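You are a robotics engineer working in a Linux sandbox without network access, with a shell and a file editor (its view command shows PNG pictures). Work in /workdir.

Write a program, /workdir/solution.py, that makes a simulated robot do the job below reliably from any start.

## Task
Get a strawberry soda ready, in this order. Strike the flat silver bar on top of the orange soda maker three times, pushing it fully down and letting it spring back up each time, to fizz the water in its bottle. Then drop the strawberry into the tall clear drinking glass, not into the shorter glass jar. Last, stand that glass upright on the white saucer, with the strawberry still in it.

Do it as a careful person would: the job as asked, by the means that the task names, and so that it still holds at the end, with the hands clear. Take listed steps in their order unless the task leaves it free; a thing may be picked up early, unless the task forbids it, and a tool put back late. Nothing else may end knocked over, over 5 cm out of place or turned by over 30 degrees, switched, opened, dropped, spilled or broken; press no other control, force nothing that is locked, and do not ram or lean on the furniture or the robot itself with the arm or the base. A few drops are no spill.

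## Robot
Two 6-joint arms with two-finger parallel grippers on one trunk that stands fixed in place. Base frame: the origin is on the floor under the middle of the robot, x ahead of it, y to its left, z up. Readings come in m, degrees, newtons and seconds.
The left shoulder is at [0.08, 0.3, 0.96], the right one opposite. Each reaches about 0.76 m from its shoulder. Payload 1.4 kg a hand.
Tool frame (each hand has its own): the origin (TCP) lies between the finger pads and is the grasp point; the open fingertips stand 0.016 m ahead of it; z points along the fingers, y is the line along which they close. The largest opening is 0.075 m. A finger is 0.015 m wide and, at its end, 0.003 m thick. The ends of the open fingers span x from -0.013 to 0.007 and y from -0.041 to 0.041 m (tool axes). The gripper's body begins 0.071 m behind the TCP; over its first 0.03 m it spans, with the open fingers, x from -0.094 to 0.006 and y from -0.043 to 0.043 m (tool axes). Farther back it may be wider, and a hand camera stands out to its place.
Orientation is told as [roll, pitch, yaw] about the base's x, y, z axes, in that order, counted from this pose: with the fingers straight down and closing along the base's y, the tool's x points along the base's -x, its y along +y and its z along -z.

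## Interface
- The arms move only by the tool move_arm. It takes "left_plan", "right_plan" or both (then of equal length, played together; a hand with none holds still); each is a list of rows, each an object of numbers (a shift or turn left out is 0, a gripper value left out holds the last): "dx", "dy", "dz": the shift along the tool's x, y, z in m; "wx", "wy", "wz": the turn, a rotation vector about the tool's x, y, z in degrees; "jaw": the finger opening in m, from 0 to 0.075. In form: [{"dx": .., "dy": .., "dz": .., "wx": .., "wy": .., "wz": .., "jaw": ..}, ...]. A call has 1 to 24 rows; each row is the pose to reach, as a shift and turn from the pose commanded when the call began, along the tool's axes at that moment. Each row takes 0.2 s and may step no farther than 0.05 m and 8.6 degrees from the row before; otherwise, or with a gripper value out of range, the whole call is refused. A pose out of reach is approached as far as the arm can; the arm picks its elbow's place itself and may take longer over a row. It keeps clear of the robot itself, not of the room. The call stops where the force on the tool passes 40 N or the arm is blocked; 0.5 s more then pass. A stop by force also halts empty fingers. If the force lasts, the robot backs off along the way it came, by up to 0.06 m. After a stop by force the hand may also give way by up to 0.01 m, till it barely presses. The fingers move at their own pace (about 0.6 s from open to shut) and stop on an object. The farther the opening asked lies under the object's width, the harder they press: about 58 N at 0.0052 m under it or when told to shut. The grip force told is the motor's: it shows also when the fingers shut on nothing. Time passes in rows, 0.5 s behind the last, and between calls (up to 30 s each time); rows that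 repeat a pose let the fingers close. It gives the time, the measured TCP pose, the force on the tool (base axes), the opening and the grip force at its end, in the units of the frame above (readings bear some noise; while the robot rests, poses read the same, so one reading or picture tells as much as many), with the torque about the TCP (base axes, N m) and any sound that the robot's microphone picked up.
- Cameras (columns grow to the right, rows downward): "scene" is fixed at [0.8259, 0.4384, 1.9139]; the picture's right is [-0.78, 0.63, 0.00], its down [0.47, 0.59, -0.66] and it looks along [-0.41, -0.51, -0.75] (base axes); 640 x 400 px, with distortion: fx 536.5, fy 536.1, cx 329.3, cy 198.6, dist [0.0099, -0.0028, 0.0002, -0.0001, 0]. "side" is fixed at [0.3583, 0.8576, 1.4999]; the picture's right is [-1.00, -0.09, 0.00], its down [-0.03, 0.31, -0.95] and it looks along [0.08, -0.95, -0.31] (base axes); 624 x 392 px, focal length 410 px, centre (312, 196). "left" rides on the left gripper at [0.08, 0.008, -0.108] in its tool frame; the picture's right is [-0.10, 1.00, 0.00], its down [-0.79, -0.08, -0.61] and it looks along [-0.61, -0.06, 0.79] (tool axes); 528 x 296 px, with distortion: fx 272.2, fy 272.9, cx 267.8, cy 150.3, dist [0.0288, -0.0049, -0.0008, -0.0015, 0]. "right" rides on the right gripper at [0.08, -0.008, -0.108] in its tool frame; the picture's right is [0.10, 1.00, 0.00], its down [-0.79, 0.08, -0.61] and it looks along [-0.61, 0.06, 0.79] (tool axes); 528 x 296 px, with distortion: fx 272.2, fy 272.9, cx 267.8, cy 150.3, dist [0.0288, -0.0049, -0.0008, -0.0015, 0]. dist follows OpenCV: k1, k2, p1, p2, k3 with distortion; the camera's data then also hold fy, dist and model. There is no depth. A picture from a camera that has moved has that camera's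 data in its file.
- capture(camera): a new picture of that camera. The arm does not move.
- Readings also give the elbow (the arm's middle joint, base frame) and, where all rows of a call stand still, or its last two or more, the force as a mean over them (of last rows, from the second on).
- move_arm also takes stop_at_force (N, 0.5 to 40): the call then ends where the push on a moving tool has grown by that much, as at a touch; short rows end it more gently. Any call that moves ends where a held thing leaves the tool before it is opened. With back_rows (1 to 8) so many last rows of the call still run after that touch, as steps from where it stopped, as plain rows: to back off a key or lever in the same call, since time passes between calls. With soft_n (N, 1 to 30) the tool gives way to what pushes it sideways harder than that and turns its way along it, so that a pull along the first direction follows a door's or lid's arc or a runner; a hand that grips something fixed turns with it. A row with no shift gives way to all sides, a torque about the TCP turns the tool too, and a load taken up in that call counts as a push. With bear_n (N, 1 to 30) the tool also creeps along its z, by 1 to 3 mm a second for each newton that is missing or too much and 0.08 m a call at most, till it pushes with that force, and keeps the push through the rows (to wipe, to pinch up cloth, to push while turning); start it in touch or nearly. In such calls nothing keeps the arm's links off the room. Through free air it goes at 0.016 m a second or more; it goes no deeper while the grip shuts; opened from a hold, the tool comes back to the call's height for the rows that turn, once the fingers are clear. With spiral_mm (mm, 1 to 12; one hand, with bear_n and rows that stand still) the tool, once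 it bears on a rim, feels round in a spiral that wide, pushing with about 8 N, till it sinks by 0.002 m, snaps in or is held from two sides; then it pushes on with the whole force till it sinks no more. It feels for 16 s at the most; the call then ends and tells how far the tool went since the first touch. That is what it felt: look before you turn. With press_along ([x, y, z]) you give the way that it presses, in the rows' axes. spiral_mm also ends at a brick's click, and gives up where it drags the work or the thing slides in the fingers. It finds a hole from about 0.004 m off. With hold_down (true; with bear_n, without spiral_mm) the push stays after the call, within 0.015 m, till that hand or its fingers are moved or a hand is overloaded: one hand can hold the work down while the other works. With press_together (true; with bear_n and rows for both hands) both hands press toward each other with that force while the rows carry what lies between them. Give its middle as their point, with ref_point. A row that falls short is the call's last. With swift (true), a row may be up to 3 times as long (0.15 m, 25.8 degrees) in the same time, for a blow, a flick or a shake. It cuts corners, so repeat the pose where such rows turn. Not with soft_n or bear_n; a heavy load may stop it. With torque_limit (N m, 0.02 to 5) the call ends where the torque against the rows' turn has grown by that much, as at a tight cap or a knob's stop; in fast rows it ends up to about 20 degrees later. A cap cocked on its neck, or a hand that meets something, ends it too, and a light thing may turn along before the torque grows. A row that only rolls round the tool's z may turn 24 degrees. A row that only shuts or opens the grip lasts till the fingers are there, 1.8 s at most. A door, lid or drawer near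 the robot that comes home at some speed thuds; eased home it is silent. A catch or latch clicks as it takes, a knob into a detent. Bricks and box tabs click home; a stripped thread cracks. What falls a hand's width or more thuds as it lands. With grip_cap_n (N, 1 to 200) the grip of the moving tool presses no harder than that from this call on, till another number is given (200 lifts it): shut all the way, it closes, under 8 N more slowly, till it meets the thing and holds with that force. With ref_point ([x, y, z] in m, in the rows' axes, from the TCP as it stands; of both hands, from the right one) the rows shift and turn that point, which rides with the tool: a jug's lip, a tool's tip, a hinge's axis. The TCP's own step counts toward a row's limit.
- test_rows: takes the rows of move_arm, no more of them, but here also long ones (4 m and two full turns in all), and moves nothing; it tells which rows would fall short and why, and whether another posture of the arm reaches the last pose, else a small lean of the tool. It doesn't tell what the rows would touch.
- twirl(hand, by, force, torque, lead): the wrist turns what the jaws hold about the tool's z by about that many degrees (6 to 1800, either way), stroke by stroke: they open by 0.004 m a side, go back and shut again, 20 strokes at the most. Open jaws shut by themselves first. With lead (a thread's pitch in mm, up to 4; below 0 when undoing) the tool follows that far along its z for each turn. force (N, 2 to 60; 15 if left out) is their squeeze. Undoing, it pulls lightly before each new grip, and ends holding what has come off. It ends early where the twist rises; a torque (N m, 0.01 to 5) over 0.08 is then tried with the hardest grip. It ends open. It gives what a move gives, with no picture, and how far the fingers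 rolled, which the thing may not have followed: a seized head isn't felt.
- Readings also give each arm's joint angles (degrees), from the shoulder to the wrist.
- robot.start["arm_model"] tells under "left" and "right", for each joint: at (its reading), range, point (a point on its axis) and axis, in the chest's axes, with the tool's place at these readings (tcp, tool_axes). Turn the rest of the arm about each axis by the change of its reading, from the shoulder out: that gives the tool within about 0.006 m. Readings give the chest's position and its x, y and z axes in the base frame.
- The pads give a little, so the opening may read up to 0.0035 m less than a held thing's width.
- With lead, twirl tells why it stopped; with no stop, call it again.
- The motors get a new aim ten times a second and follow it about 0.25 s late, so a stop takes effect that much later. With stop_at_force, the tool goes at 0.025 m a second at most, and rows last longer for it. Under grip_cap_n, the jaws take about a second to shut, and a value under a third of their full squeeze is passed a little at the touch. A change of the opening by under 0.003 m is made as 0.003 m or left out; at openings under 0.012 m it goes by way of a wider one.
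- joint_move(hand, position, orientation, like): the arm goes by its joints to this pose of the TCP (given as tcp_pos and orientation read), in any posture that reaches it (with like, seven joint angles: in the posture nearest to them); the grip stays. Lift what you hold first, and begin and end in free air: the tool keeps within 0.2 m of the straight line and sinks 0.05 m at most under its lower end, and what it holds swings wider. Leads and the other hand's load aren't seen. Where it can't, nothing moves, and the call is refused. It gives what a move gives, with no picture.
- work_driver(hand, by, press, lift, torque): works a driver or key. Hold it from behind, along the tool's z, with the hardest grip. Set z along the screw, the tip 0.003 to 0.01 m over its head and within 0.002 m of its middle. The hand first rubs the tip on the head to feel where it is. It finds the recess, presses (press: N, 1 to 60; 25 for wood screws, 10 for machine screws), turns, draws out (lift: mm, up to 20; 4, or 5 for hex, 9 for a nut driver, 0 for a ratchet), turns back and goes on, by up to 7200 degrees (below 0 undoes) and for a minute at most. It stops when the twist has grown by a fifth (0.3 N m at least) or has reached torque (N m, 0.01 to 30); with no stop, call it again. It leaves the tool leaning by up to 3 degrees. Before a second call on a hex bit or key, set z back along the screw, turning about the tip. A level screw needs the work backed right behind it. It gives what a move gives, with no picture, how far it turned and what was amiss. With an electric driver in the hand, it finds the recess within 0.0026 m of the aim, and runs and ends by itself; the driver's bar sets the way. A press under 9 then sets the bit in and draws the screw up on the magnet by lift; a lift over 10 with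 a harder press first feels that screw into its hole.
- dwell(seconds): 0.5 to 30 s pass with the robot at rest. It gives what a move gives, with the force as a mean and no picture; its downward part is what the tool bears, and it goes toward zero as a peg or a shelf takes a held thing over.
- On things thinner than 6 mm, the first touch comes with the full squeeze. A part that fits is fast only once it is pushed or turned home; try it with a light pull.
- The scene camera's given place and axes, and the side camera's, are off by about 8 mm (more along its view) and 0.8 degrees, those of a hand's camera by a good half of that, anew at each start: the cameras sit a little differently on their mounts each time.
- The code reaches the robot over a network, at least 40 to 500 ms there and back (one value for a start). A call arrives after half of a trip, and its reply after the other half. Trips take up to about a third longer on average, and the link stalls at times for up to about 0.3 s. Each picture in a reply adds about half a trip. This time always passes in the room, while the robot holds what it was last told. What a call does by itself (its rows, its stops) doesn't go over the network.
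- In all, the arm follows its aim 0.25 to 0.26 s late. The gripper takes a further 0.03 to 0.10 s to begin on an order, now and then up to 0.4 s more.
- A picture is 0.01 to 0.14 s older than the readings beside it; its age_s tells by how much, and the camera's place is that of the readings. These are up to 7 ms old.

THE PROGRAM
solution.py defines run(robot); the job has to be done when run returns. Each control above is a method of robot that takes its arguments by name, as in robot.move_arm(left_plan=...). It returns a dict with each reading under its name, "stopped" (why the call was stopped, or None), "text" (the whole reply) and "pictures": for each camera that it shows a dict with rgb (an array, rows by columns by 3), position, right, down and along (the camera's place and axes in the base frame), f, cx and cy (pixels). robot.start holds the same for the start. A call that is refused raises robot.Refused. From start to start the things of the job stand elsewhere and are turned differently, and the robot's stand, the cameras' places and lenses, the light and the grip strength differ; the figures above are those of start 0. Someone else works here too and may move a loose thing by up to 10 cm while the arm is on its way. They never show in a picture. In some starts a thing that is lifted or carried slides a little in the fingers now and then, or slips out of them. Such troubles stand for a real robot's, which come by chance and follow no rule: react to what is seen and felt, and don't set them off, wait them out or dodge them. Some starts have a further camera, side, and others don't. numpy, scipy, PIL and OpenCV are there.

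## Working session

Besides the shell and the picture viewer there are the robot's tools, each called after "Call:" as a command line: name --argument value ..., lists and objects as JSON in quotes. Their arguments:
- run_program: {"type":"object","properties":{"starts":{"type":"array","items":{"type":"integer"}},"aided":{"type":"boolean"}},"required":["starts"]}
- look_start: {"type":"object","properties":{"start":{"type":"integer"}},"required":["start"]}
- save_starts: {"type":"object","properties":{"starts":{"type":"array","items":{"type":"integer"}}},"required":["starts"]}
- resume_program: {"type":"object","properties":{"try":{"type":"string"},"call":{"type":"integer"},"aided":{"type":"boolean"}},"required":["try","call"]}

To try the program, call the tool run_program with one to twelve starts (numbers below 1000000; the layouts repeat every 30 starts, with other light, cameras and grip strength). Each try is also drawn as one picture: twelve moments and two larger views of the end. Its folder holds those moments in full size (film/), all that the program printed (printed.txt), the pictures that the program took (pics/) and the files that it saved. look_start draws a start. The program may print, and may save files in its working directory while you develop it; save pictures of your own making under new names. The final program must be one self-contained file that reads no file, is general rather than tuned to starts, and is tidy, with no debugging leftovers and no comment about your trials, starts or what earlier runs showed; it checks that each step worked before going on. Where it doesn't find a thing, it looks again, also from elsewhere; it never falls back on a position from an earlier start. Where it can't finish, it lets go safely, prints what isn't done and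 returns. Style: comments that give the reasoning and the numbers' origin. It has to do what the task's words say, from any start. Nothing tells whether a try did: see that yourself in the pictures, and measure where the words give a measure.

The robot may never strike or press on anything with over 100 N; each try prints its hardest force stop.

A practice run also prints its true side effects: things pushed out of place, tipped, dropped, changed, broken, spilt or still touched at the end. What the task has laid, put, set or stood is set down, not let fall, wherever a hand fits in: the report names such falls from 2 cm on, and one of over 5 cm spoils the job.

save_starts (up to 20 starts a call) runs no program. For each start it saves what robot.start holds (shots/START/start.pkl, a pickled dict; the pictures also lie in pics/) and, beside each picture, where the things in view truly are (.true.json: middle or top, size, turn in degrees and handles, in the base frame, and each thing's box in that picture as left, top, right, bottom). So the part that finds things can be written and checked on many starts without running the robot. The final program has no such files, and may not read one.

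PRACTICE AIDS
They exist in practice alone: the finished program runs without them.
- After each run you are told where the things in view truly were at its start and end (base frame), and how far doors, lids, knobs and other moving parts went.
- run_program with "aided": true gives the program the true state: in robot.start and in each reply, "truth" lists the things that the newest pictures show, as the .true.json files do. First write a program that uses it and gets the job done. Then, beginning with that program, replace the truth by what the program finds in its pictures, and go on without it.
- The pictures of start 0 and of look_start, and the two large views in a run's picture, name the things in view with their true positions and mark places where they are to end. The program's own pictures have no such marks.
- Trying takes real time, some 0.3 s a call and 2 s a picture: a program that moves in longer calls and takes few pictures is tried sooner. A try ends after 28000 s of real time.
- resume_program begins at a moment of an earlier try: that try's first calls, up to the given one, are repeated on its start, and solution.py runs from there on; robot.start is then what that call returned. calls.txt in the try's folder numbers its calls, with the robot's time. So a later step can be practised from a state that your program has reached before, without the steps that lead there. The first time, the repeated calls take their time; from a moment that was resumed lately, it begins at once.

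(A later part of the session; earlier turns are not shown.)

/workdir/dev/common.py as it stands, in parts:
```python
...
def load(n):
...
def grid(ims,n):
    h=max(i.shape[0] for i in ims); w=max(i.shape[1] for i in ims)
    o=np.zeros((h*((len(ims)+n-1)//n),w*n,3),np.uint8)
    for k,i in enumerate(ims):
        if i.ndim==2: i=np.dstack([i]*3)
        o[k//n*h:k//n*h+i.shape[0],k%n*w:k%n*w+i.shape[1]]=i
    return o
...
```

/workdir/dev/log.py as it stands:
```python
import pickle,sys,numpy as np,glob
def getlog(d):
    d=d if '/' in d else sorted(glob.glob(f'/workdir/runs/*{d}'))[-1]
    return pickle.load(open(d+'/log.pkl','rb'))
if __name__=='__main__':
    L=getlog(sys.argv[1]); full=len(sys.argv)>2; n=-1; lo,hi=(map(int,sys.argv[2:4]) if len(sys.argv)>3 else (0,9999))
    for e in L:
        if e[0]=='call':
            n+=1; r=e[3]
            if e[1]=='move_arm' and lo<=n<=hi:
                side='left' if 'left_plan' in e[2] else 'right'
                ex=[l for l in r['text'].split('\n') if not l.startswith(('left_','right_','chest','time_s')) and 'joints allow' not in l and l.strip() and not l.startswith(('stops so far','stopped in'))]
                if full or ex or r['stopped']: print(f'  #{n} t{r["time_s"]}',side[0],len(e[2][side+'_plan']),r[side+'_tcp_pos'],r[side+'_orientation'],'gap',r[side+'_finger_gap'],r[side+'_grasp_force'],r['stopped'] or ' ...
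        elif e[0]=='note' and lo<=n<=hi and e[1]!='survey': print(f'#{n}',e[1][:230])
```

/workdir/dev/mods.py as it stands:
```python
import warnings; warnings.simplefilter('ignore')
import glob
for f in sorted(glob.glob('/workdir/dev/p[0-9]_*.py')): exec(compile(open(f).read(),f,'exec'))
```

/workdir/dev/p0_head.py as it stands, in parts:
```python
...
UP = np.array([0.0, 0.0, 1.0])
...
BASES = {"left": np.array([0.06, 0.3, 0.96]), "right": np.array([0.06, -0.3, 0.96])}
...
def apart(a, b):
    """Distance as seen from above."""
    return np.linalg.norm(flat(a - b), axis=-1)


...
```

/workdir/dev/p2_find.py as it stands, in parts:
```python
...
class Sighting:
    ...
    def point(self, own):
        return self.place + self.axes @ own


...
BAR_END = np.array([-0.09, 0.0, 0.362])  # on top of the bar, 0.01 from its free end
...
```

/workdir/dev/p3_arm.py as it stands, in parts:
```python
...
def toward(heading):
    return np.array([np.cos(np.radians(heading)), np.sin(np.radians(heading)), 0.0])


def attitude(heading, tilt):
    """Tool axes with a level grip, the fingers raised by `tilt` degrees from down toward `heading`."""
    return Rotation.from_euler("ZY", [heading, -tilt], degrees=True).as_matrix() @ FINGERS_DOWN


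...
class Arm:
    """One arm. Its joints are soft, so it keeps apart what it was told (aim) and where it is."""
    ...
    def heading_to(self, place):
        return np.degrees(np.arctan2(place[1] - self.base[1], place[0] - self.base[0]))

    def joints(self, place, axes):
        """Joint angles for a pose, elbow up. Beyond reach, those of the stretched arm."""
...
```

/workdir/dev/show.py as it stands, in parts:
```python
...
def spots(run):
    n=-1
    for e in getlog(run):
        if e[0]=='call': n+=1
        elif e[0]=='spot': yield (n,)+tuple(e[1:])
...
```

Call:
run_program --starts '[9,10,11,12,14,15,18,19]' --aided true

```text
start 9: the program ran to its end; ended at 284 s after 156 calls; force stops 0; side effects: none; picture: runs/011_start9/film.png
truly, at the start (base frame, m): soda maker lever middle [0.716, 0.12, 1.245], turned to -0.0 degrees (shut 0.0, open 8.0); strawberry middle [0.484, 0.164, 0.905], turned 5.0 degrees; water glass middle [0.524, -0.109, 0.945], turned 176.0 degrees; saucer middle [0.502, 0.32, 0.902], turned 176.0 degrees; utensil drawer middle [0.55, 0.35, 0.748], slid to 0.0 (shut 0.0, open 0.359); spoon drawer middle [0.551, -0.235, 0.748], slid to 0.0 (shut 0.0, open 0.359); scrub brush middle [0.46, 0.54, 0.925], turned 90.0 degrees; ice bin middle [0.66, -0.244, 0.965], turned -90.0 degrees; ice maker water jug middle [0.659, -0.356, 0.995], turned -90.0 degrees; ice maker button middle [0.626, -0.36, 1.15], slid to -0.0 (shut 0.0, open 0.004); soda maker bottle middle [0.68, 0.12, 1.012], turned -90.0 degrees; filtered water jug middle [0.715, 0.4, 0.964], turned -90.0 degrees; wrap drawer middle [0.545, 0.35, 0.518], slid to 0.0 (shut 0.0, open 0.359); gravity water filter middle [0.73, 0.4, 0.989],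 turned -90.0 degrees; yogurt jar middle [0.53, 0.68, 0.933], turned -90.0 degrees
truly, at the end (base frame, m): soda maker lever middle [0.716, 0.12, 1.245], turned to -0.0 degrees (shut 0.0, open 8.0); strawberry middle [0.511, 0.314, 0.921], turned 54.0 degrees; water glass middle [0.518, 0.324, 0.953], turned -139.0 degrees; saucer middle [0.507, 0.323, 0.902], turned 173.0 degrees; scrub brush middle [0.46, 0.54, 0.925], turned 90.0 degrees; berry bowl middle [0.48, -0.6, 0.916], turned 90.0 degrees; ice maker button middle [0.626, -0.36, 1.15], slid to -0.0 (shut 0.0, open 0.004); yogurt jar middle [0.53, 0.68, 0.933], turned -90.0 degrees; ice maker water jug middle [0.659, -0.356, 0.995], turned -90.0 degrees
truly, parts that move: soda maker lever turns from 0 (shut) to 8 (open) degrees: -0 at the start, -0 to 7.3 on the way, -0 at the end; utensil drawer slides from 0 (shut) to 359 (open) mm: 0 at the start, 0 to 0 on the way, 0 at the end; spoon drawer slides from 0 (shut) to 359 (open) mm: 0 at the start, 0 to 0 on the way, 0 at the end; ice maker button slides from 0 (shut) to 4 (open) mm: -0 at the start, -0 to -0 on the way, -0 at the end; wrap drawer slides from 0 (shut) to 359 (open) mm: 0 at the start, 0 to 0 on the way, 0 at the end; soda maker seal slides from 0 (shut) to 8 (open) mm: -0 at the start, -0 to 6.8 on the way, -0 at the end; water filter tap turns from 0 (shut) to 90 (open) degrees: -0 at the start, -0 to -0 on the way, -0 at the end; yogurt maker button slides from 0 (shut) to 4 (open) mm: -0 at the start, -0 to -0 on the way, -0 at the end
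cpu 40

start 10: the program ran to its end; ended at 191 s after 126 calls; force stops 0; side effects: none; picture: runs/011_start10/film.png
truly, at the start (base frame, m): soda maker lever middle [0.716, 0.22, 1.245], turned to -0.0 degrees (shut 0.0, open 8.0); strawberry middle [0.371, 0.15, 0.905], turned 76.0 degrees; water glass middle [0.522, 0.05, 0.945], turned -39.0 degrees; saucer middle [0.491, 0.352, 0.902], turned -166.0 degrees; berry bowl middle [0.48, -0.5, 0.916], turned 90.0 degrees; utensil drawer middle [0.55, 0.45, 0.748], slid to 0.0 (shut 0.0, open 0.359); spoon drawer middle [0.551, -0.135, 0.748], slid to 0.0 (shut 0.0, open 0.359); ice maker water jug middle [0.659, -0.256, 0.995], turned -90.0 degrees; scrub brush middle [0.46, 0.64, 0.925], turned 90.0 degrees; soda maker bottle middle [0.68, 0.22, 1.012], turned -90.0 degrees; ice bin middle [0.66, -0.144, 0.965], turned -90.0 degrees; ice maker button middle [0.626, -0.26, 1.15], slid to -0.0 (shut 0.0, open 0.004); water filter tap middle [0.68, 0.467, 1.068], turned to -0.0 degrees (shut 0.0, open 90.0)
truly, at the end (base frame, m): soda maker lever middle [0.716, 0.22, 1.245], turned to -0.0 degrees (shut 0.0, open 8.0); strawberry middle [0.521, 0.348, 0.921], turned 107.0 degrees; water glass middle [0.506, 0.351, 0.95], turned -7.0 degrees; saucer middle [0.494, 0.352, 0.902], turned -165.0 degrees; berry bowl middle [0.48, -0.5, 0.916], turned 90.0 degrees; scrub brush middle [0.46, 0.64, 0.925], turned 90.0 degrees; ice maker button middle [0.626, -0.26, 1.15], slid to -0.0 (shut 0.0, open 0.004); water filter tap middle [0.68, 0.467, 1.068], turned to -0.0 degrees (shut 0.0, open 90.0); brown egg middle [0.505, -0.731, 0.922], turned 90.0 degrees; blender speed dial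 middle [0.657, -0.58, 0.975], turned to 0.0 degrees (shut 0.0, open 120.0)
truly, parts that move: soda maker lever turns from 0 (shut) to 8 (open) degrees: -0 at the start, -0 to 7.3 on the way, -0 at the end; utensil drawer slides from 0 (shut) to 359 (open) mm: 0 at the start, 0 to 0 on the way, 0 at the end; spoon drawer slides from 0 (shut) to 359 (open) mm: 0 at the start, 0 to 0 on the way, 0 at the end; ice maker button slides from 0 (shut) to 4 (open) mm: -0 at the start, -0 to -0 on the way, -0 at the end; water filter tap turns from 0 (shut) to 90 (open) degrees: -0 at the start, -0 to -0 on the way, -0 at the end; soda maker seal slides from 0 (shut) to 8 (open) mm: -0 at the start, -0 to 6.8 on the way, -0 at the end; blender speed dial turns from 0 (shut) to 120 (open) degrees: 0 at the start, 0 to 0 on the way, 0 at the end
cpu 41

start 11: the program ran to its end; ended at 320 s after 243 calls; force stops 0; side effects: none; picture: runs/011_start11/film.png
truly, at the start (base frame, m): soda maker lever middle [0.716, 0.02, 1.245], turned to -0.0 degrees (shut 0.0, open 8.0); strawberry middle [0.471, 0.039, 0.905], turned 8.0 degrees; water glass middle [0.495, -0.141, 0.945], turned 120.0 degrees; saucer middle [0.424, 0.22, 0.902], turned 73.0 degrees; scrub brush middle [0.46, 0.44, 0.925], turned 90.0 degrees; spoon drawer middle [0.551, -0.335, 0.748], slid to 0.0 (shut 0.0, open 0.359); utensil drawer middle [0.55, 0.25, 0.748], slid to 0.0 (shut 0.0, open 0.359); yogurt jar middle [0.53, 0.58, 0.933], turned -90.0 degrees; ice bin middle [0.66, -0.344, 0.965], turned -90.0 degrees; yogurt maker button middle [0.638, 0.53, 0.934], slid to -0.0 (shut 0.0, open 0.004); water filter tap middle [0.68, 0.267, 1.068], turned to -0.0 degrees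 (shut 0.0, open 90.0); filtered water jug middle [0.715, 0.3, 0.964], turned -90.0 degrees; gravity water filter middle [0.73, 0.3, 0.989], turned -90.0 degrees; wrap drawer middle [0.545, 0.25, 0.518], slid to 0.0 (shut 0.0, open 0.359); ice maker button middle [0.626, -0.46, 1.15], slid to -0.0 (shut 0.0, open 0.004)
truly, at the end (base frame, m): soda maker lever middle [0.716, 0.02, 1.245], turned to -0.0 degrees (shut 0.0, open 8.0); strawberry middle [0.427, 0.214, 0.92], turned -31.0 degrees; water glass middle [0.418, 0.224, 0.95], turned 142.0 degrees; saucer middle [0.426, 0.224, 0.902], turned 72.0 degrees; scrub brush middle [0.46, 0.44, 0.925], turned 90.0 degrees; yogurt jar middle [0.53, 0.58, 0.933], turned -90.0 degrees; ice maker button middle [0.626, -0.46, 1.15], slid to -0.0 (shut 0.0, open 0.004); berry bowl middle [0.48, -0.7, 0.916], turned 90.0 degrees; yogurt maker button middle [0.638, 0.53, 0.934], slid to -0.0 (shut 0.0, open 0.004); ice maker water jug middle [0.659, -0.456, 0.995], turned -90.0 degrees; yogurt starter cup middle [0.5, 0.74, 0.92], turned 90.0 degrees
truly, parts that move: soda maker lever turns from 0 (shut) to 8 (open) degrees: -0 at the start, -0 to 7.3 on the way, -0 at the end; spoon drawer slides from 0 (shut) to 359 (open) mm: 0 at the start, 0 to 0 on the way, 0 at the end; utensil drawer slides from 0 (shut) to 359 (open) mm: 0 at the start, 0 to 0 on the way, 0 at the end; yogurt maker button slides from 0 (shut) to 4 (open) mm: -0 at the start, -0 to -0 on the way, -0 at the end; water filter tap turns from 0 (shut) to 90 (open) degrees: -0 at the start, -0 to -0 on the way, -0 at the end; wrap drawer slides from 0 (shut) to 359 (open) mm: 0 at the start, 0 to 0 on the way, 0 at the end; ice maker button slides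 from 0 (shut) to 4 (open) mm: -0 at the start, -0 to -0 on the way, -0 at the end; soda maker seal slides from 0 (shut) to 8 (open) mm: -0 at the start, -0 to 6.8 on the way, -0 at the end
cpu 48

start 12: the program ran to its end; ended at 393 s after 276 calls; force stops 0; side effects: none; picture: runs/011_start12/film.png
truly, at the start (base frame, m): soda maker lever middle [0.766, 0.17, 1.245], turned to -0.0 degrees (shut 0.0, open 8.0); strawberry middle [0.568, 0.193, 0.905], turned -172.0 degrees; water glass middle [0.502, 0.014, 0.945], turned -88.0 degrees; saucer middle [0.479, 0.376, 0.902], turned 109.0 degrees; berry bowl middle [0.53, -0.55, 0.916], turned 90.0 degrees; utensil drawer middle [0.6, 0.4, 0.748], slid to 0.0 (shut 0.0, open 0.359); spoon drawer middle [0.601, -0.185, 0.748], slid to 0.0 (shut 0.0, open 0.359); scrub brush middle [0.51, 0.59, 0.925], turned 90.0 degrees; ice maker water jug middle [0.709, -0.306, 0.995], turned -90.0 degrees; ice bin middle [0.71, -0.194, 0.965], turned -90.0 degrees
truly, at the end (base frame, m): soda maker lever middle [0.766, 0.17, 1.245], turned to -0.0 degrees (shut 0.0, open 8.0); strawberry middle [0.527, 0.337, 0.915], turned -171.0 degrees; water glass middle [0.522, 0.346, 0.95], turned -70.0 degrees; saucer middle [0.515, 0.356, 0.902], turned 116.0 degrees; scrub brush middle [0.51, 0.59, 0.925], turned 90.0 degrees; berry bowl middle [0.53, -0.55, 0.916], turned 90.0 degrees; ice maker button middle [0.676, -0.31, 1.15], slid to -0.0 (shut 0.0, open 0.004)
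truly, parts that move: soda maker lever turns from 0 (shut) to 8 (open) degrees: -0 at the start, -0 to 7.3 on the way, -0 at the end; utensil drawer slides from 0 (shut) to 359 (open) mm: 0 at the start, 0 to 0 on the way, 0 at the end; spoon drawer slides from 0 (shut) to 359 (open) mm: 0 at the start, 0 to 0 on the way, 0 at the end; water filter tap turns from 0 (shut) to 90 (open) degrees: -0 at the start, -0 to -0 on the way, -0 at the end; soda maker seal slides from 0 (shut) to 8 (open) mm: -0 at the start, -0 to 6.8 on the way, -0 at the end; ice maker button slides from 0 (shut) to 4 (open) mm: -0 at the start, -0 to -0 on the way, -0 at the end; yogurt maker button slides from 0 (shut) to 4 (open) mm: -0 at the start, -0 to -0 on the way, -0 at the end; wrap drawer slides from 0 (shut) to 359 (open) mm: 0 at the start, 0 to 0 on the way, 0 at the end
cpu 46

start 14: the program ran to its end; ended at 173 s after 126 calls; force stops 0; side effects: none; picture: runs/011_start14/film.png
truly, at the start (base frame, m): soda maker lever middle [0.666, -0.03, 1.245], turned to -0.0 degrees (shut 0.0, open 8.0); strawberry middle [0.466, -0.025, 0.905], turned -170.0 degrees; water glass middle [0.379, -0.165, 0.945], turned 150.0 degrees; saucer middle [0.374, 0.179, 0.902], turned 120.0 degrees; scrub brush middle [0.41, 0.39, 0.925], turned 90.0 degrees; yogurt jar middle [0.48, 0.53, 0.933], turned -90.0 degrees; yogurt maker button middle [0.588, 0.48, 0.934], slid to -0.0 (shut 0.0, open 0.004); utensil drawer middle [0.5, 0.2, 0.748], slid to 0.0 (shut 0.0, open 0.359); ice maker button middle [0.576, -0.51, 1.15], slid to -0.0 (shut 0.0, open 0.004); berry bowl middle [0.43, -0.75, 0.916], turned 90.0 degrees; filtered water jug middle [0.665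, 0.25, 0.964], turned -90.0 degrees; gravity water filter middle [0.68, 0.25, 0.989], turned -90.0 degrees; ice maker water jug middle [0.609, -0.506, 0.995], turned -90.0 degrees; water filter crock middle [0.68, 0.25, 1.143], turned -90.0 degrees; spoon drawer middle [0.501, -0.385, 0.748], slid to 0.0 (shut 0.0, open 0.359); ice bin middle [0.61, -0.394, 0.965], turned -90.0 degrees
truly, at the end (base frame, m): soda maker lever middle [0.666, -0.03, 1.245], turned to -0.0 degrees (shut 0.0, open 8.0); strawberry middle [0.387, 0.192, 0.921], turned -151.0 degrees; water glass middle [0.377, 0.182, 0.95], turned -166.0 degrees; saucer middle [0.374, 0.179, 0.902], turned 120.0 degrees; scrub brush middle [0.41, 0.39, 0.925], turned 90.0 degrees; yogurt jar middle [0.48, 0.53, 0.933], turned -90.0 degrees; ice maker button middle [0.576, -0.51, 1.15], slid to -0.0 (shut 0.0, open 0.004); yogurt starter cup middle [0.45, 0.69, 0.92], turned 90.0 degrees; yogurt maker button middle [0.588, 0.48, 0.934], slid to -0.0 (shut 0.0, open 0.004); ice maker water jug middle [0.609, -0.506, 0.995], turned -90.0 degrees; ice bin middle [0.61, -0.394, 0.965], turned -90.0 degrees; berry bowl middle [0.43, -0.75, 0.916], turned 90.0 degrees; yogurt maker lid middle [0.677, 0.53, 1.025], turned to -0.0 degrees (shut 0.0, open 100.0); spoon drawer middle [0.501, -0.385, 0.748], slid to 0.0 (shut 0.0, open 0.359)
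truly, parts that move: soda maker lever turns from 0 (shut) to 8 (open) degrees: -0 at the start, -0 to 7.3 on the way, -0 at the end; yogurt maker button slides from 0 (shut) to 4 (open) mm: -0 at the start, -0 to -0 on the way, -0 at the end; utensil drawer slides from 0 (shut) to 359 (open) mm: 0 at the start, 0 to 0 on the way, 0 at the end; ice maker button slides from 0 (shut) to 4 (open) mm: -0 at the start, -0 to -0 on the way, -0 at the end; spoon drawer slides from 0 (shut) to 359 (open) mm: 0 at the start, 0 to 0 on the way, 0 at the end; yogurt maker lid turns from 0 (shut) to 100 (open) degrees: -0 at the start, -0 to -0 on the way, -0 at the end; soda maker seal slides from 0 (shut) to 8 (open) mm: -0 at the start, -0 to 6.8 on the way, -0 at the end; water filter tap turns from 0 (shut) to 90 (open) degrees: -0 at the start, -0 to -0 on the way, -0 at the end
cpu 40

start 15: the program ran to its end; ended at 105 s after 52 calls; force stops 0; side effects: none; picture: runs/011_start15/film.png
truly, at the start (base frame, m): soda maker lever middle [0.716, 0.02, 1.245], turned to -0.0 degrees (shut 0.0, open 8.0); strawberry middle [0.367, 0.075, 0.905], turned -79.0 degrees; water glass middle [0.509, -0.048, 0.945], turned 10.0 degrees; saucer middle [0.431, 0.209, 0.902], turned 35.0 degrees; scrub brush middle [0.46, 0.44, 0.925], turned 90.0 degrees; spoon drawer middle [0.551, -0.335, 0.748], slid to 0.0 (shut 0.0, open 0.359); utensil drawer middle [0.55, 0.25, 0.748], slid to 0.0 (shut 0.0, open 0.359); yogurt jar middle [0.53, 0.58, 0.933], turned -90.0 degrees; water filter tap middle [0.68, 0.267, 1.068], turned to -0.0 degrees (shut 0.0, open 90.0); filtered water jug middle [0.715, 0.3, 0.964], turned -90.0 degrees; gravity water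 filter middle [0.73, 0.3, 0.989], turned -90.0 degrees; wrap drawer middle [0.545, 0.25, 0.518], slid to 0.0 (shut 0.0, open 0.359); ice maker button middle [0.626, -0.46, 1.15], slid to -0.0 (shut 0.0, open 0.004)
truly, at the end (base frame, m): soda maker lever middle [0.716, 0.02, 1.245], turned to -0.0 degrees (shut 0.0, open 8.0); strawberry middle [0.367, 0.075, 0.905], turned -79.0 degrees; water glass middle [0.509, -0.048, 0.945], turned 10.0 degrees; saucer middle [0.431, 0.209, 0.902], turned 35.0 degrees; scrub brush middle [0.46, 0.44, 0.925], turned 90.0 degrees; yogurt jar middle [0.53, 0.58, 0.933], turned -90.0 degrees; ice maker button middle [0.626, -0.46, 1.15], slid to -0.0 (shut 0.0, open 0.004); berry bowl middle [0.48, -0.7, 0.916], turned 90.0 degrees; ice maker water jug middle [0.659, -0.456, 0.995], turned -90.0 degrees; yogurt starter cup middle [0.5, 0.74, 0.92], turned 90.0 degrees
truly, parts that move: soda maker lever turns from 0 (shut) to 8 (open) degrees: -0 at the start, -0 to -0 on the way, -0 at the end; spoon drawer slides from 0 (shut) to 359 (open) mm: 0 at the start, 0 to 0 on the way, 0 at the end; utensil drawer slides from 0 (shut) to 359 (open) mm: 0 at the start, 0 to 0 on the way, 0 at the end; water filter tap turns from 0 (shut) to 90 (open) degrees: -0 at the start, -0 to -0 on the way, -0 at the end; wrap drawer slides from 0 (shut) to 359 (open) mm: 0 at the start, 0 to 0 on the way, 0 at the end; ice maker button slides from 0 (shut) to 4 (open) mm: -0 at the start, -0 to -0 on the way, -0 at the end; soda maker seal slides from 0 (shut) to 8 (open) mm: -0 at the start, -0 to -0 on the way, -0 at the end; yogurt maker button slides from 0 (shut) to 4 (open) mm: -0 at the start, -0 to -0 on the way, -0 at the end
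Not done: strike the bar three times; drop the strawberry into the glass; stand the glass on the saucer (the bar is out of reach).
cpu 34

start 18: the program ran to its end; ended at 225 s after 155 calls; force stops 0; side effects: none; picture: runs/011_start18/film.png
truly, at the start (base frame, m): soda maker lever middle [0.766, 0.22, 1.245], turned to -0.0 degrees (shut 0.0, open 8.0); strawberry middle [0.542, 0.177, 0.905], turned -80.0 degrees; water glass middle [0.5, 0.055, 0.945], turned -92.0 degrees; saucer middle [0.521, 0.391, 0.902], turned 129.0 degrees; berry bowl middle [0.53, -0.5, 0.916], turned 90.0 degrees; utensil drawer middle [0.6, 0.45, 0.748], slid to 0.0 (shut 0.0, open 0.359); spoon drawer middle [0.601, -0.135, 0.748], slid to 0.0 (shut 0.0, open 0.359); scrub brush middle [0.51, 0.64, 0.925], turned 90.0 degrees; ice maker water jug middle [0.709, -0.256, 0.995], turned -90.0 degrees; soda maker bottle middle [0.73, 0.22, 1.012], turned -90.0 degrees; ice bin middle [0.71, -0.144, 0.965], turned -90.0 degrees
truly, at the end (base frame, m): soda maker lever middle [0.766, 0.22, 1.245], turned to -0.0 degrees (shut 0.0, open 8.0); strawberry middle [0.543, 0.39, 0.92], turned -65.0 degrees; water glass middle [0.533, 0.39, 0.95], turned -53.0 degrees; saucer middle [0.521, 0.391, 0.902], turned 129.0 degrees; berry bowl middle [0.53, -0.5, 0.916], turned 90.0 degrees; scrub brush middle [0.51, 0.64, 0.925], turned 90.0 degrees; ice maker button middle [0.676, -0.26, 1.15], slid to -0.0 (shut 0.0, open 0.004)
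truly, parts that move: soda maker lever turns from 0 (shut) to 8 (open) degrees: -0 at the start, -0 to 7.3 on the way, -0 at the end; utensil drawer slides from 0 (shut) to 359 (open) mm: 0 at the start, 0 to 0 on the way, 0 at the end; spoon drawer slides from 0 (shut) to 359 (open) mm: 0 at the start, 0 to 0 on the way, 0 at the end; soda maker seal slides from 0 (shut) to 8 (open) mm: -0 at the start, -0 to 6.8 on the way, -0 at the end; ice maker button slides from 0 (shut) to 4 (open) mm: -0 at the start, -0 to -0 on the way, -0 at the end; water filter tap turns from 0 (shut) to 90 (open) degrees: -0 at the start, -0 to -0 on the way, -0 at the end; yogurt maker button slides from 0 (shut) to 4 (open) mm: -0 at the start, -0 to -0 on the way, -0 at the end
cpu 43

start 19: the program ran to its end; ended at 101 s after 46 calls; force stops 0; side effects: none; picture: runs/011_start19/film.png
truly, at the start (base frame, m): soda maker lever middle [0.716, 0.02, 1.245], turned to -0.0 degrees (shut 0.0, open 8.0); strawberry middle [0.451, -0.078, 0.905], turned -75.0 degrees; water glass middle [0.393, -0.178, 0.945], turned 9.0 degrees; saucer middle [0.434, 0.175, 0.902], turned 28.0 degrees; scrub brush middle [0.46, 0.44, 0.925], turned 90.0 degrees; spoon drawer middle [0.551, -0.335, 0.748], slid to 0.0 (shut 0.0, open 0.359); utensil drawer middle [0.55, 0.25, 0.748], slid to 0.0 (shut 0.0, open 0.359); yogurt jar middle [0.53, 0.58, 0.933], turned -90.0 degrees; ice bin middle [0.66, -0.344, 0.965], turned -90.0 degrees; ice maker water jug middle [0.659, -0.456, 0.995], turned -90.0 degrees; yogurt maker button middle [0.638, 0.53, 0.934], slid to -0.0 (shut 0.0, open 0.004); filtered water jug middle [0.715, 0.3, 0.964], turned -90.0 degrees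; gravity water filter middle [0.73, 0.3, 0.989], turned -90.0 degrees; berry bowl middle [0.48, -0.7, 0.916], turned 90.0 degrees; wrap drawer middle [0.545, 0.25, 0.518], slid to 0.0 (shut 0.0, open 0.359); ice maker button middle [0.626, -0.46, 1.15], slid to -0.0 (shut 0.0, open 0.004)
truly, at the end (base frame, m): soda maker lever middle [0.716, 0.02, 1.245], turned to -0.0 degrees (shut 0.0, open 8.0); strawberry middle [0.451, -0.078, 0.905], turned -75.0 degrees; water glass middle [0.393, -0.178, 0.945], turned 9.0 degrees; saucer middle [0.434, 0.175, 0.902], turned 28.0 degrees; scrub brush middle [0.46, 0.44, 0.925], turned 90.0 degrees; yogurt jar middle [0.53, 0.58, 0.933], turned -90.0 degrees; ice maker button middle [0.626, -0.46, 1.15], slid to -0.0 (shut 0.0, open 0.004); berry bowl middle [0.48, -0.7, 0.916], turned 90.0 degrees; ice maker water jug middle [0.659, -0.456, 0.995], turned -90.0 degrees; yogurt maker button middle [0.638, 0.53, 0.934], slid to -0.0 (shut 0.0, open 0.004); yogurt starter cup middle [0.5, 0.74, 0.92], turned 90.0 degrees; ice bin middle [0.66, -0.344, 0.965], turned -90.0 degrees
truly, parts that move: soda maker lever turns from 0 (shut) to 8 (open) degrees: -0 at the start, -0 to -0 on the way, -0 at the end; spoon drawer slides from 0 (shut) to 359 (open) mm: 0 at the start, 0 to 0 on the way, 0 at the end; utensil drawer slides from 0 (shut) to 359 (open) mm: 0 at the start, 0 to 0 on the way, 0 at the end; yogurt maker button slides from 0 (shut) to 4 (open) mm: -0 at the start, -0 to -0 on the way, -0 at the end; wrap drawer slides from 0 (shut) to 359 (open) mm: 0 at the start, 0 to 0 on the way, 0 at the end; ice maker button slides from 0 (shut) to 4 (open) mm: -0 at the start, -0 to -0 on the way, -0 at the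 end; water filter tap turns from 0 (shut) to 90 (open) degrees: -0 at the start, -0 to -0 on the way, -0 at the end; soda maker seal slides from 0 (shut) to 8 (open) mm: -0 at the start, -0 to -0 on the way, -0 at the end
Not done: strike the bar three times; drop the strawberry into the glass; stand the glass on the saucer (the bar is out of reach).
cpu 32
```

```bash
cd /workdir/dev; python3 summ.py 011; python3 log.py 011_start15 | tail -2|cut -c1-150; python3 log.py 011_start19 | tail -2|cut -c1-150
```

```text
011_start9 156 calls; lever 7.3 7.3 7.3 7.3 7.2 7.3 | final [12, 2, 51] nudged [] 
    #125 glass gap 0.0674; #133 RESCUE saucer; #136 RESCUE saucer; #152 on saucer? 0.0035 cpu 40
011_start10 126 calls; lever 7.3 7.3 7.3 7.3 7.3 7.3 | final [12, -1, 48] nudged [] 
    #78 RESCUE glass; #97 glass gap 0.0670; #107 RESCUE saucer; #122 on saucer? 0.0135 cpu 41
011_start11 243 calls; lever 7.3 7.3 7.3 7.3 7.3 7.3 | final [-8, 0, 48] nudged [(141, [-1, -3, 1]), (142, [1, -6, 0]), (145, [-2, -3, 0])] 
    #75 SETBACK the strawberry isn't where it was; #127 glass gap 0.0647; #136 RESCUE saucer; #136 SETBACK the saucer isn't where it was; #173 glass gap 0.0666; #179 RESCUE saucer; #189 on saucer? 0.0204; #216 glass gap 0.0619; #221 RESCUE saucer; #225 RESCUE saucer; #239 on saucer? 0.0068 cpu 48
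011_start12 276 calls; lever 7.3 7.3 7.3 7.3 7.3 7.3 | final [7, -10, 48] nudged [] 
    #84 RESCUE glass; #126 STOP the held thing left the tool; #126 SETBACK the strawberry slipped out of the fingers; #144 SETBACK the fingers missed the strawberry; #200 glass gap 0.0669; #208 RESCUE saucer; #223 on saucer? 0.0246; #244 glass gap 0.0627; #248 RESCUE saucer; #250 RESCUE saucer; #257 RESCUE saucer; #272 on saucer? 0.0145 cpu 46
011_start14 126 calls; lever 7.3 7.3 7.3 7.3 7.3 7.3 | final [2, 2, 48] nudged [] 
    #101 RESCUE glass; #103 glass gap 0.0678; #109 RESCUE saucer; #122 on saucer? 0.0044 cpu 40
011_start15 52 calls; lever  | final [78, -257, 43] nudged [] 
     Not done: strike the bar three times; drop the strawberry into the glass; stand the glass on the saucer (the bar is out of reach). cpu 34
011_start18 155 calls; lever 7.3 7.3 7.3 7.3 1.5 | final [11, -2, 49] nudged [] 
    #55 STOP the arm was blocked (hand on something outside); #98 SETBACK the glass isn't where it was; #112 RESCUE glass; #119 RESCUE glass; #128 glass gap 0.0628; #137 RESCUE saucer; #151 on saucer? 0.0158 cpu 43
011_start19 46 calls; lever  | final [-41, -353, 43] nudged [] 
     Not done: strike the bar three times; drop the strawberry into the glass; stand the glass on the saucer (the bar is out of reach). cpu 32
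#48 soda maker [[[0.7330, 0.0290, 0.8700], 0.7300, 1.0000]] true [0.716, 0.02, 1.245]
#50 soda maker [[[0.7390, 0.0130, 0.8810], 0.7100, 1.0000]] true [0.716, 0.02, 1.245]
#42 soda maker [[[0.7510, 0.0150, 0.8980], 0.7400, 1.0000]] true [0.716, 0.02, 1.245]
#44 soda maker [[[0.7560, 0.0240, 0.9020], 0.6700, 1.0000]] true [0.716, 0.02, 1.245]
```

```bash
cd /workdir/dev; export OMP_NUM_THREADS=1 OPENBLAS_NUM_THREADS=1; cat > t9.py <<'E'
from show import *
import glob
class R: 
    start={'left_tcp_pos':[0,0,0],'left_orientation':[0,0,0],'left_finger_gap':0,'right_tcp_pos':[0,0,0],'right_orientation':[0,0,0],'right_finger_gap':0}
A={s:Arm(R,s) for s in BASES}
for run in sorted(glob.glob('/workdir/runs/01[01]_*')):
    o=run.split('/')[-1]
    for n,name,d,found,T in spots(run):
        if name=='soda maker' and found:
            b=Sighting(**found[0]).point(BAR_END); t=np.array(T['soda maker lever']['handles'][0]); o+=f' {((b-t)*1000).round()}'
    arm=min(A.values(),key=lambda a:apart(a.base,b)); h=arm.heading_to(b)
    o+=f' d{apart(arm.base,b):.3f} elbow '+' '.join(f"{np.degrees(arm.joints(b+0.012*toward(h)+0.058*UP,attitude(h,t))[2]):.0f}" for t in (100,105,110,115,120,125))
    print(o)
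E
python3 t9.py; python3 log.py 011_start18 48 57|cut -c1-120; python3 - <<'E'
import pickle; s=pickle.load(open('/workdir/shots/0/start.pkl','rb')); print([ (j['range']) for j in s['arm_model']['left']['joints']] if 'joints' in s['arm_model']['left'] else s['arm_model']['left'])
E
```

```text
010_start4 [ 19. -23.  -5.] [ 6. -2. -0.] d0.650 elbow 14 14 37 45 50 52
010_start5 [ 24.  12. -26.] [ 12.   2. -15.] d0.632 elbow 35 47 55 60 63 65
010_start6 [ 30.   2. -41.] [ 11.   0. -27.] [ 25.   5. -36.] [ 14.   2. -27.] d0.651 elbow 23 41 49 55 58 59
010_start7 [13. -6.  0.] [12. -3.  5.] d0.655 elbow 14 14 26 38 44 47
011_start10 [13.  7.  8.] [-2.  3.  7.] d0.583 elbow 52 61 68 73 76 79
011_start11 [11. -6. -0.] [ 8. -3.  3.] d0.652 elbow 14 14 31 41 47 49
011_start12 [18.  0.  3.] [ 4. -1.  4.] d0.647 elbow 14 14 36 44 49 52
011_start14 [ 20.   9. -21.] [  7.  -4. -12.] d0.599 elbow 54 62 68 73 76 78
011_start15 [20. -8. -2.] [ 16.  17. -17.] [11. -1. -9.] d0.655 elbow 14 20 38 46 50 52
011_start18 [ 26. -10. -35.] [  7.   4. -21.] d0.642 elbow 30 44 52 58 61 62
011_start19 [ 14. -17.   6.] [17. -9. 10.] d0.664 elbow 14 14 14 24 34 38
011_start9 [13. -9. 12.] [-1. -0. 11.] d0.607 elbow 36 49 57 63 67 69
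  #48 t90.3 l 2 [0.7148, 0.2211, 1.2555] [180.0, -76.0, 172.0] gap 0.0199 0.1  
  #49 t91.2 l 1 [0.7092, 0.2233, 1.266] [179.9, -75.4, 172.2] gap 0.0199 0.1  
  #50 t92.4 l 2 [0.6976, 0.2239, 1.2248] [177.8, -75.7, 174.2] gap 0.0199 0.1  ['heard: click']
#50 strike 105.0000 0.0583 0.0067 lever 7.3000
  #51 t93.3 l 1 [0.6976, 0.2241, 1.2247] [177.8, -74.6, 174.2] gap 0.0199 0.1  
#51 deeper 0.0068 lever 7.3000
  #52 t94.7 l 3 [0.7076, 0.2229, 1.2896] [179.7, -74.9, 172.4] gap 0.0199 0.0  
#52 up 0.0581 lever -0.0000
  #53 t95.8 l 2 [0.7155, 0.2209, 1.2545] [179.8, -76.1, 172.2] gap 0.0199 0.0  
  #54 t96.8 l 1 [0.7087, 0.2221, 1.2661] [179.7, -75.4, 172.3] gap 0.0199 0.0  
  #55 t98.5 l 2 [0.6934, 0.2227, 1.2412] [178.0, -72.1, 173.8] gap 0.0199 0.0 stopped in row 2 (left hand): the arm was 
#55 strike 105.0000 0.0747 -0.0097 lever 1.5000
  #56 t99.6 l 2 [0.7122, 0.2228, 1.2764] [-180.0, -77.8, 172.3] gap 0.0199 0.0  
#56 up 0.0449 lever -0.0000
  #57 t101.0 l 3 [0.6395, 0.2324, 1.2651] [-0.5, -87.4, -7.1] gap 0.0199 0.0  
{'at': [0.34, 7.89, 0.0, 118.29, 53.75, 89.67, -0.2], 'range': [[-148.0, 173.0], [-88.0, 118.0], [0.0, 0.0], [2.0, 175.0], [-88.0, 88.0], [2.0, 178.0], [-118.0, 118.0]], 'point': [[0.06, 0.3, -0.0409], [0.08, 0.2999, 0.0], [0.08, 0.2999, 0.0], [0.1163, 0.2996, 0.2615], [0.3494, 0.2983, 0.1653], [0.389, 0.2981, 0.0913], [0.3495, 0.2981, 0.056]], 'axis': [[0.0, 0.0, -1.0], [0.0059, 1.0, 0.0], [0.0, 0.0, 0.0], [0.0059, 1.0, 0.0], [0.0059, 1.0, 0.0], [1.0, -0.0059, 0.0012], [-0.0011, 0.0058, 1.0]], 'slides': [False, False, False, False, False, False, False], 'tcp': [0.3057, 0.2978, -0.0751], 'tool_axes': [[-1.0, 0.0094, -0.0012], [0.0094, 0.9999, -0.0057], [0.0011, -0.0058, -1.0]]}
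```

```bash
cd /workdir/dev; export OMP_NUM_THREADS=1 OPENBLAS_NUM_THREADS=1; python3 log.py 011_start12 80 175 | cut -c1-140 | grep -v "^  #.*\] gap.*  $" | head -40; python3 show.py 011_start9 133 136 152; mv o.png o1.png;  python3 show.py 011_start11 125 136 179 189 214 221; mv o.png o2.png; python3 show.py 011_start12 84 141 208; python3 -c "
import cv2,numpy as np; I=[cv2.imread(f) for f in ('o1.png','o2.png','o.png')]; T=[i[y:y+296,x:x+528] for i in I for y in range(0,i.shape[0],296) for x in range(0,i.shape[1],528)]; T=[t for t in T if t.any()]
from common import grid; cv2.imwrite('o.png',grid(T,3))"
```

```text
#84 glass [[[0.6470, -0.0470, 0.8770], 0.2000, 0.9000]] true [0.502, 0.014, 0.945]
#84 RESCUE glass
  #85 t142.2 l 1 [0.5236, -0.0022, 1.0195] [-0.6, -46.7, -33.2] gap 0.0406 0.0  ['heard: thud']
#88 glass [[[0.5040, 0.0120, 0.8950], 0.6300, 1.0000], [[0.5040, 0.0110, 0.8950], 0.6100, 1.0000]] true [0.502, 0.014, 0.945]
#90 strawberry [] true [0.579, -0.026, 0.902]
#92 strawberry [] true [0.579, -0.026, 0.902]
#110 leads {strawberry: [[0.5854, -0.0336, 0.89]]}
#114 strawberry [[[0.5930, -0.0410, 0.8820], 0.7800, 1.0000]] true [0.579, -0.026, 0.902]
#114 berry plan right [55.9013, 40.0000] 25.6129
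#119 strawberry [[[0.5790, -0.0240, 0.8910], 0.7800, 1.0000]] true [0.579, -0.026, 0.902]
#121 strawberry [[[0.5780, -0.0250, 0.8920], 0.7700, 1.0000]] true [0.579, -0.026, 0.902]
#124 strawberry gap 0.0301
  #126 t199.2 r 5 [0.5742, -0.0256, 1.0445] [0.4, -54.4, 55.9] gap 0.0131 0.2 stopped in row 5 (right hand): the held thing left the tool; t
#126 SETBACK the strawberry slipped out of the fingers
#128 glass [[[0.5050, 0.0220, 0.8880], 0.7200, 1.0000], [[0.5050, 0.0220, 0.8870], 0.7000, 1.0000]] true [0.502, 0.015, 0.945]
#130 strawberry [[[0.6400, -0.0470, 0.8830], 0.7700, 1.0000]] true [0.632, -0.056, 0.901]
#132 strawberry [[[0.6410, -0.0490, 0.8880], 0.7800, 1.0000]] true [0.632, -0.056, 0.901]
#132 berry plan right [23.3535, 45.0000] 23.3535
#135 strawberry [[[0.6290, -0.0570, 0.8910], 0.7300, 1.0000]] true [0.632, -0.056, 0.901]
#137 strawberry [[[0.6560, -0.0450, 0.8840], 0.6600, 1.0000]] true [0.632, -0.056, 0.901]
#144 strawberry gap 0.0134
#144 SETBACK the fingers missed the strawberry
#149 glass [[[0.5040, 0.0220, 0.8880], 0.7000, 1.0000], [[0.5040, 0.0220, 0.8880], 0.6800, 1.0000]] true [0.502, 0.015, 0.945]
#151 strawberry [[[0.6180, -0.0860, 0.8830], 0.7700, 1.0000]] true [0.614, -0.089, 0.902]
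#153 strawberry [[[0.6170, -0.0840, 0.8830], 0.7800, 1.0000]] true [0.614, -0.089, 0.902]
#153 berry plan right [21.2322, 35.0000] 21.2322
#156 strawberry [[[0.6160, -0.0840, 0.8860], 0.7300, 1.0000]] true [0.614, -0.089, 0.902]
#158 strawberry [[[0.6140, -0.0870, 0.8860], 0.7200, 1.0000]] true [0.614, -0.089, 0.902]
#165 strawberry gap 0.0262
#169 glass [[[0.5040, 0.0200, 0.8900], 0.4400, 0.6800], [[0.5040, 0.0200, 0.8920], 0.4100, 0.7000]] true [0.502, 0.015, 0.945]
#173 glass [[[0.5020, 0.0110, 0.8910], 0.3200, 0.5500], [[0.5020, 0.0110, 0.8910], 0.3100, 0.5500]] true [0.502, 0.015, 0.945]
  #174 t262.4 r 1 [0.504, 0.0142, 1.0415] [0.3, -43.4, 35.5] gap 0.041 0.0  ['heard: thud']
```

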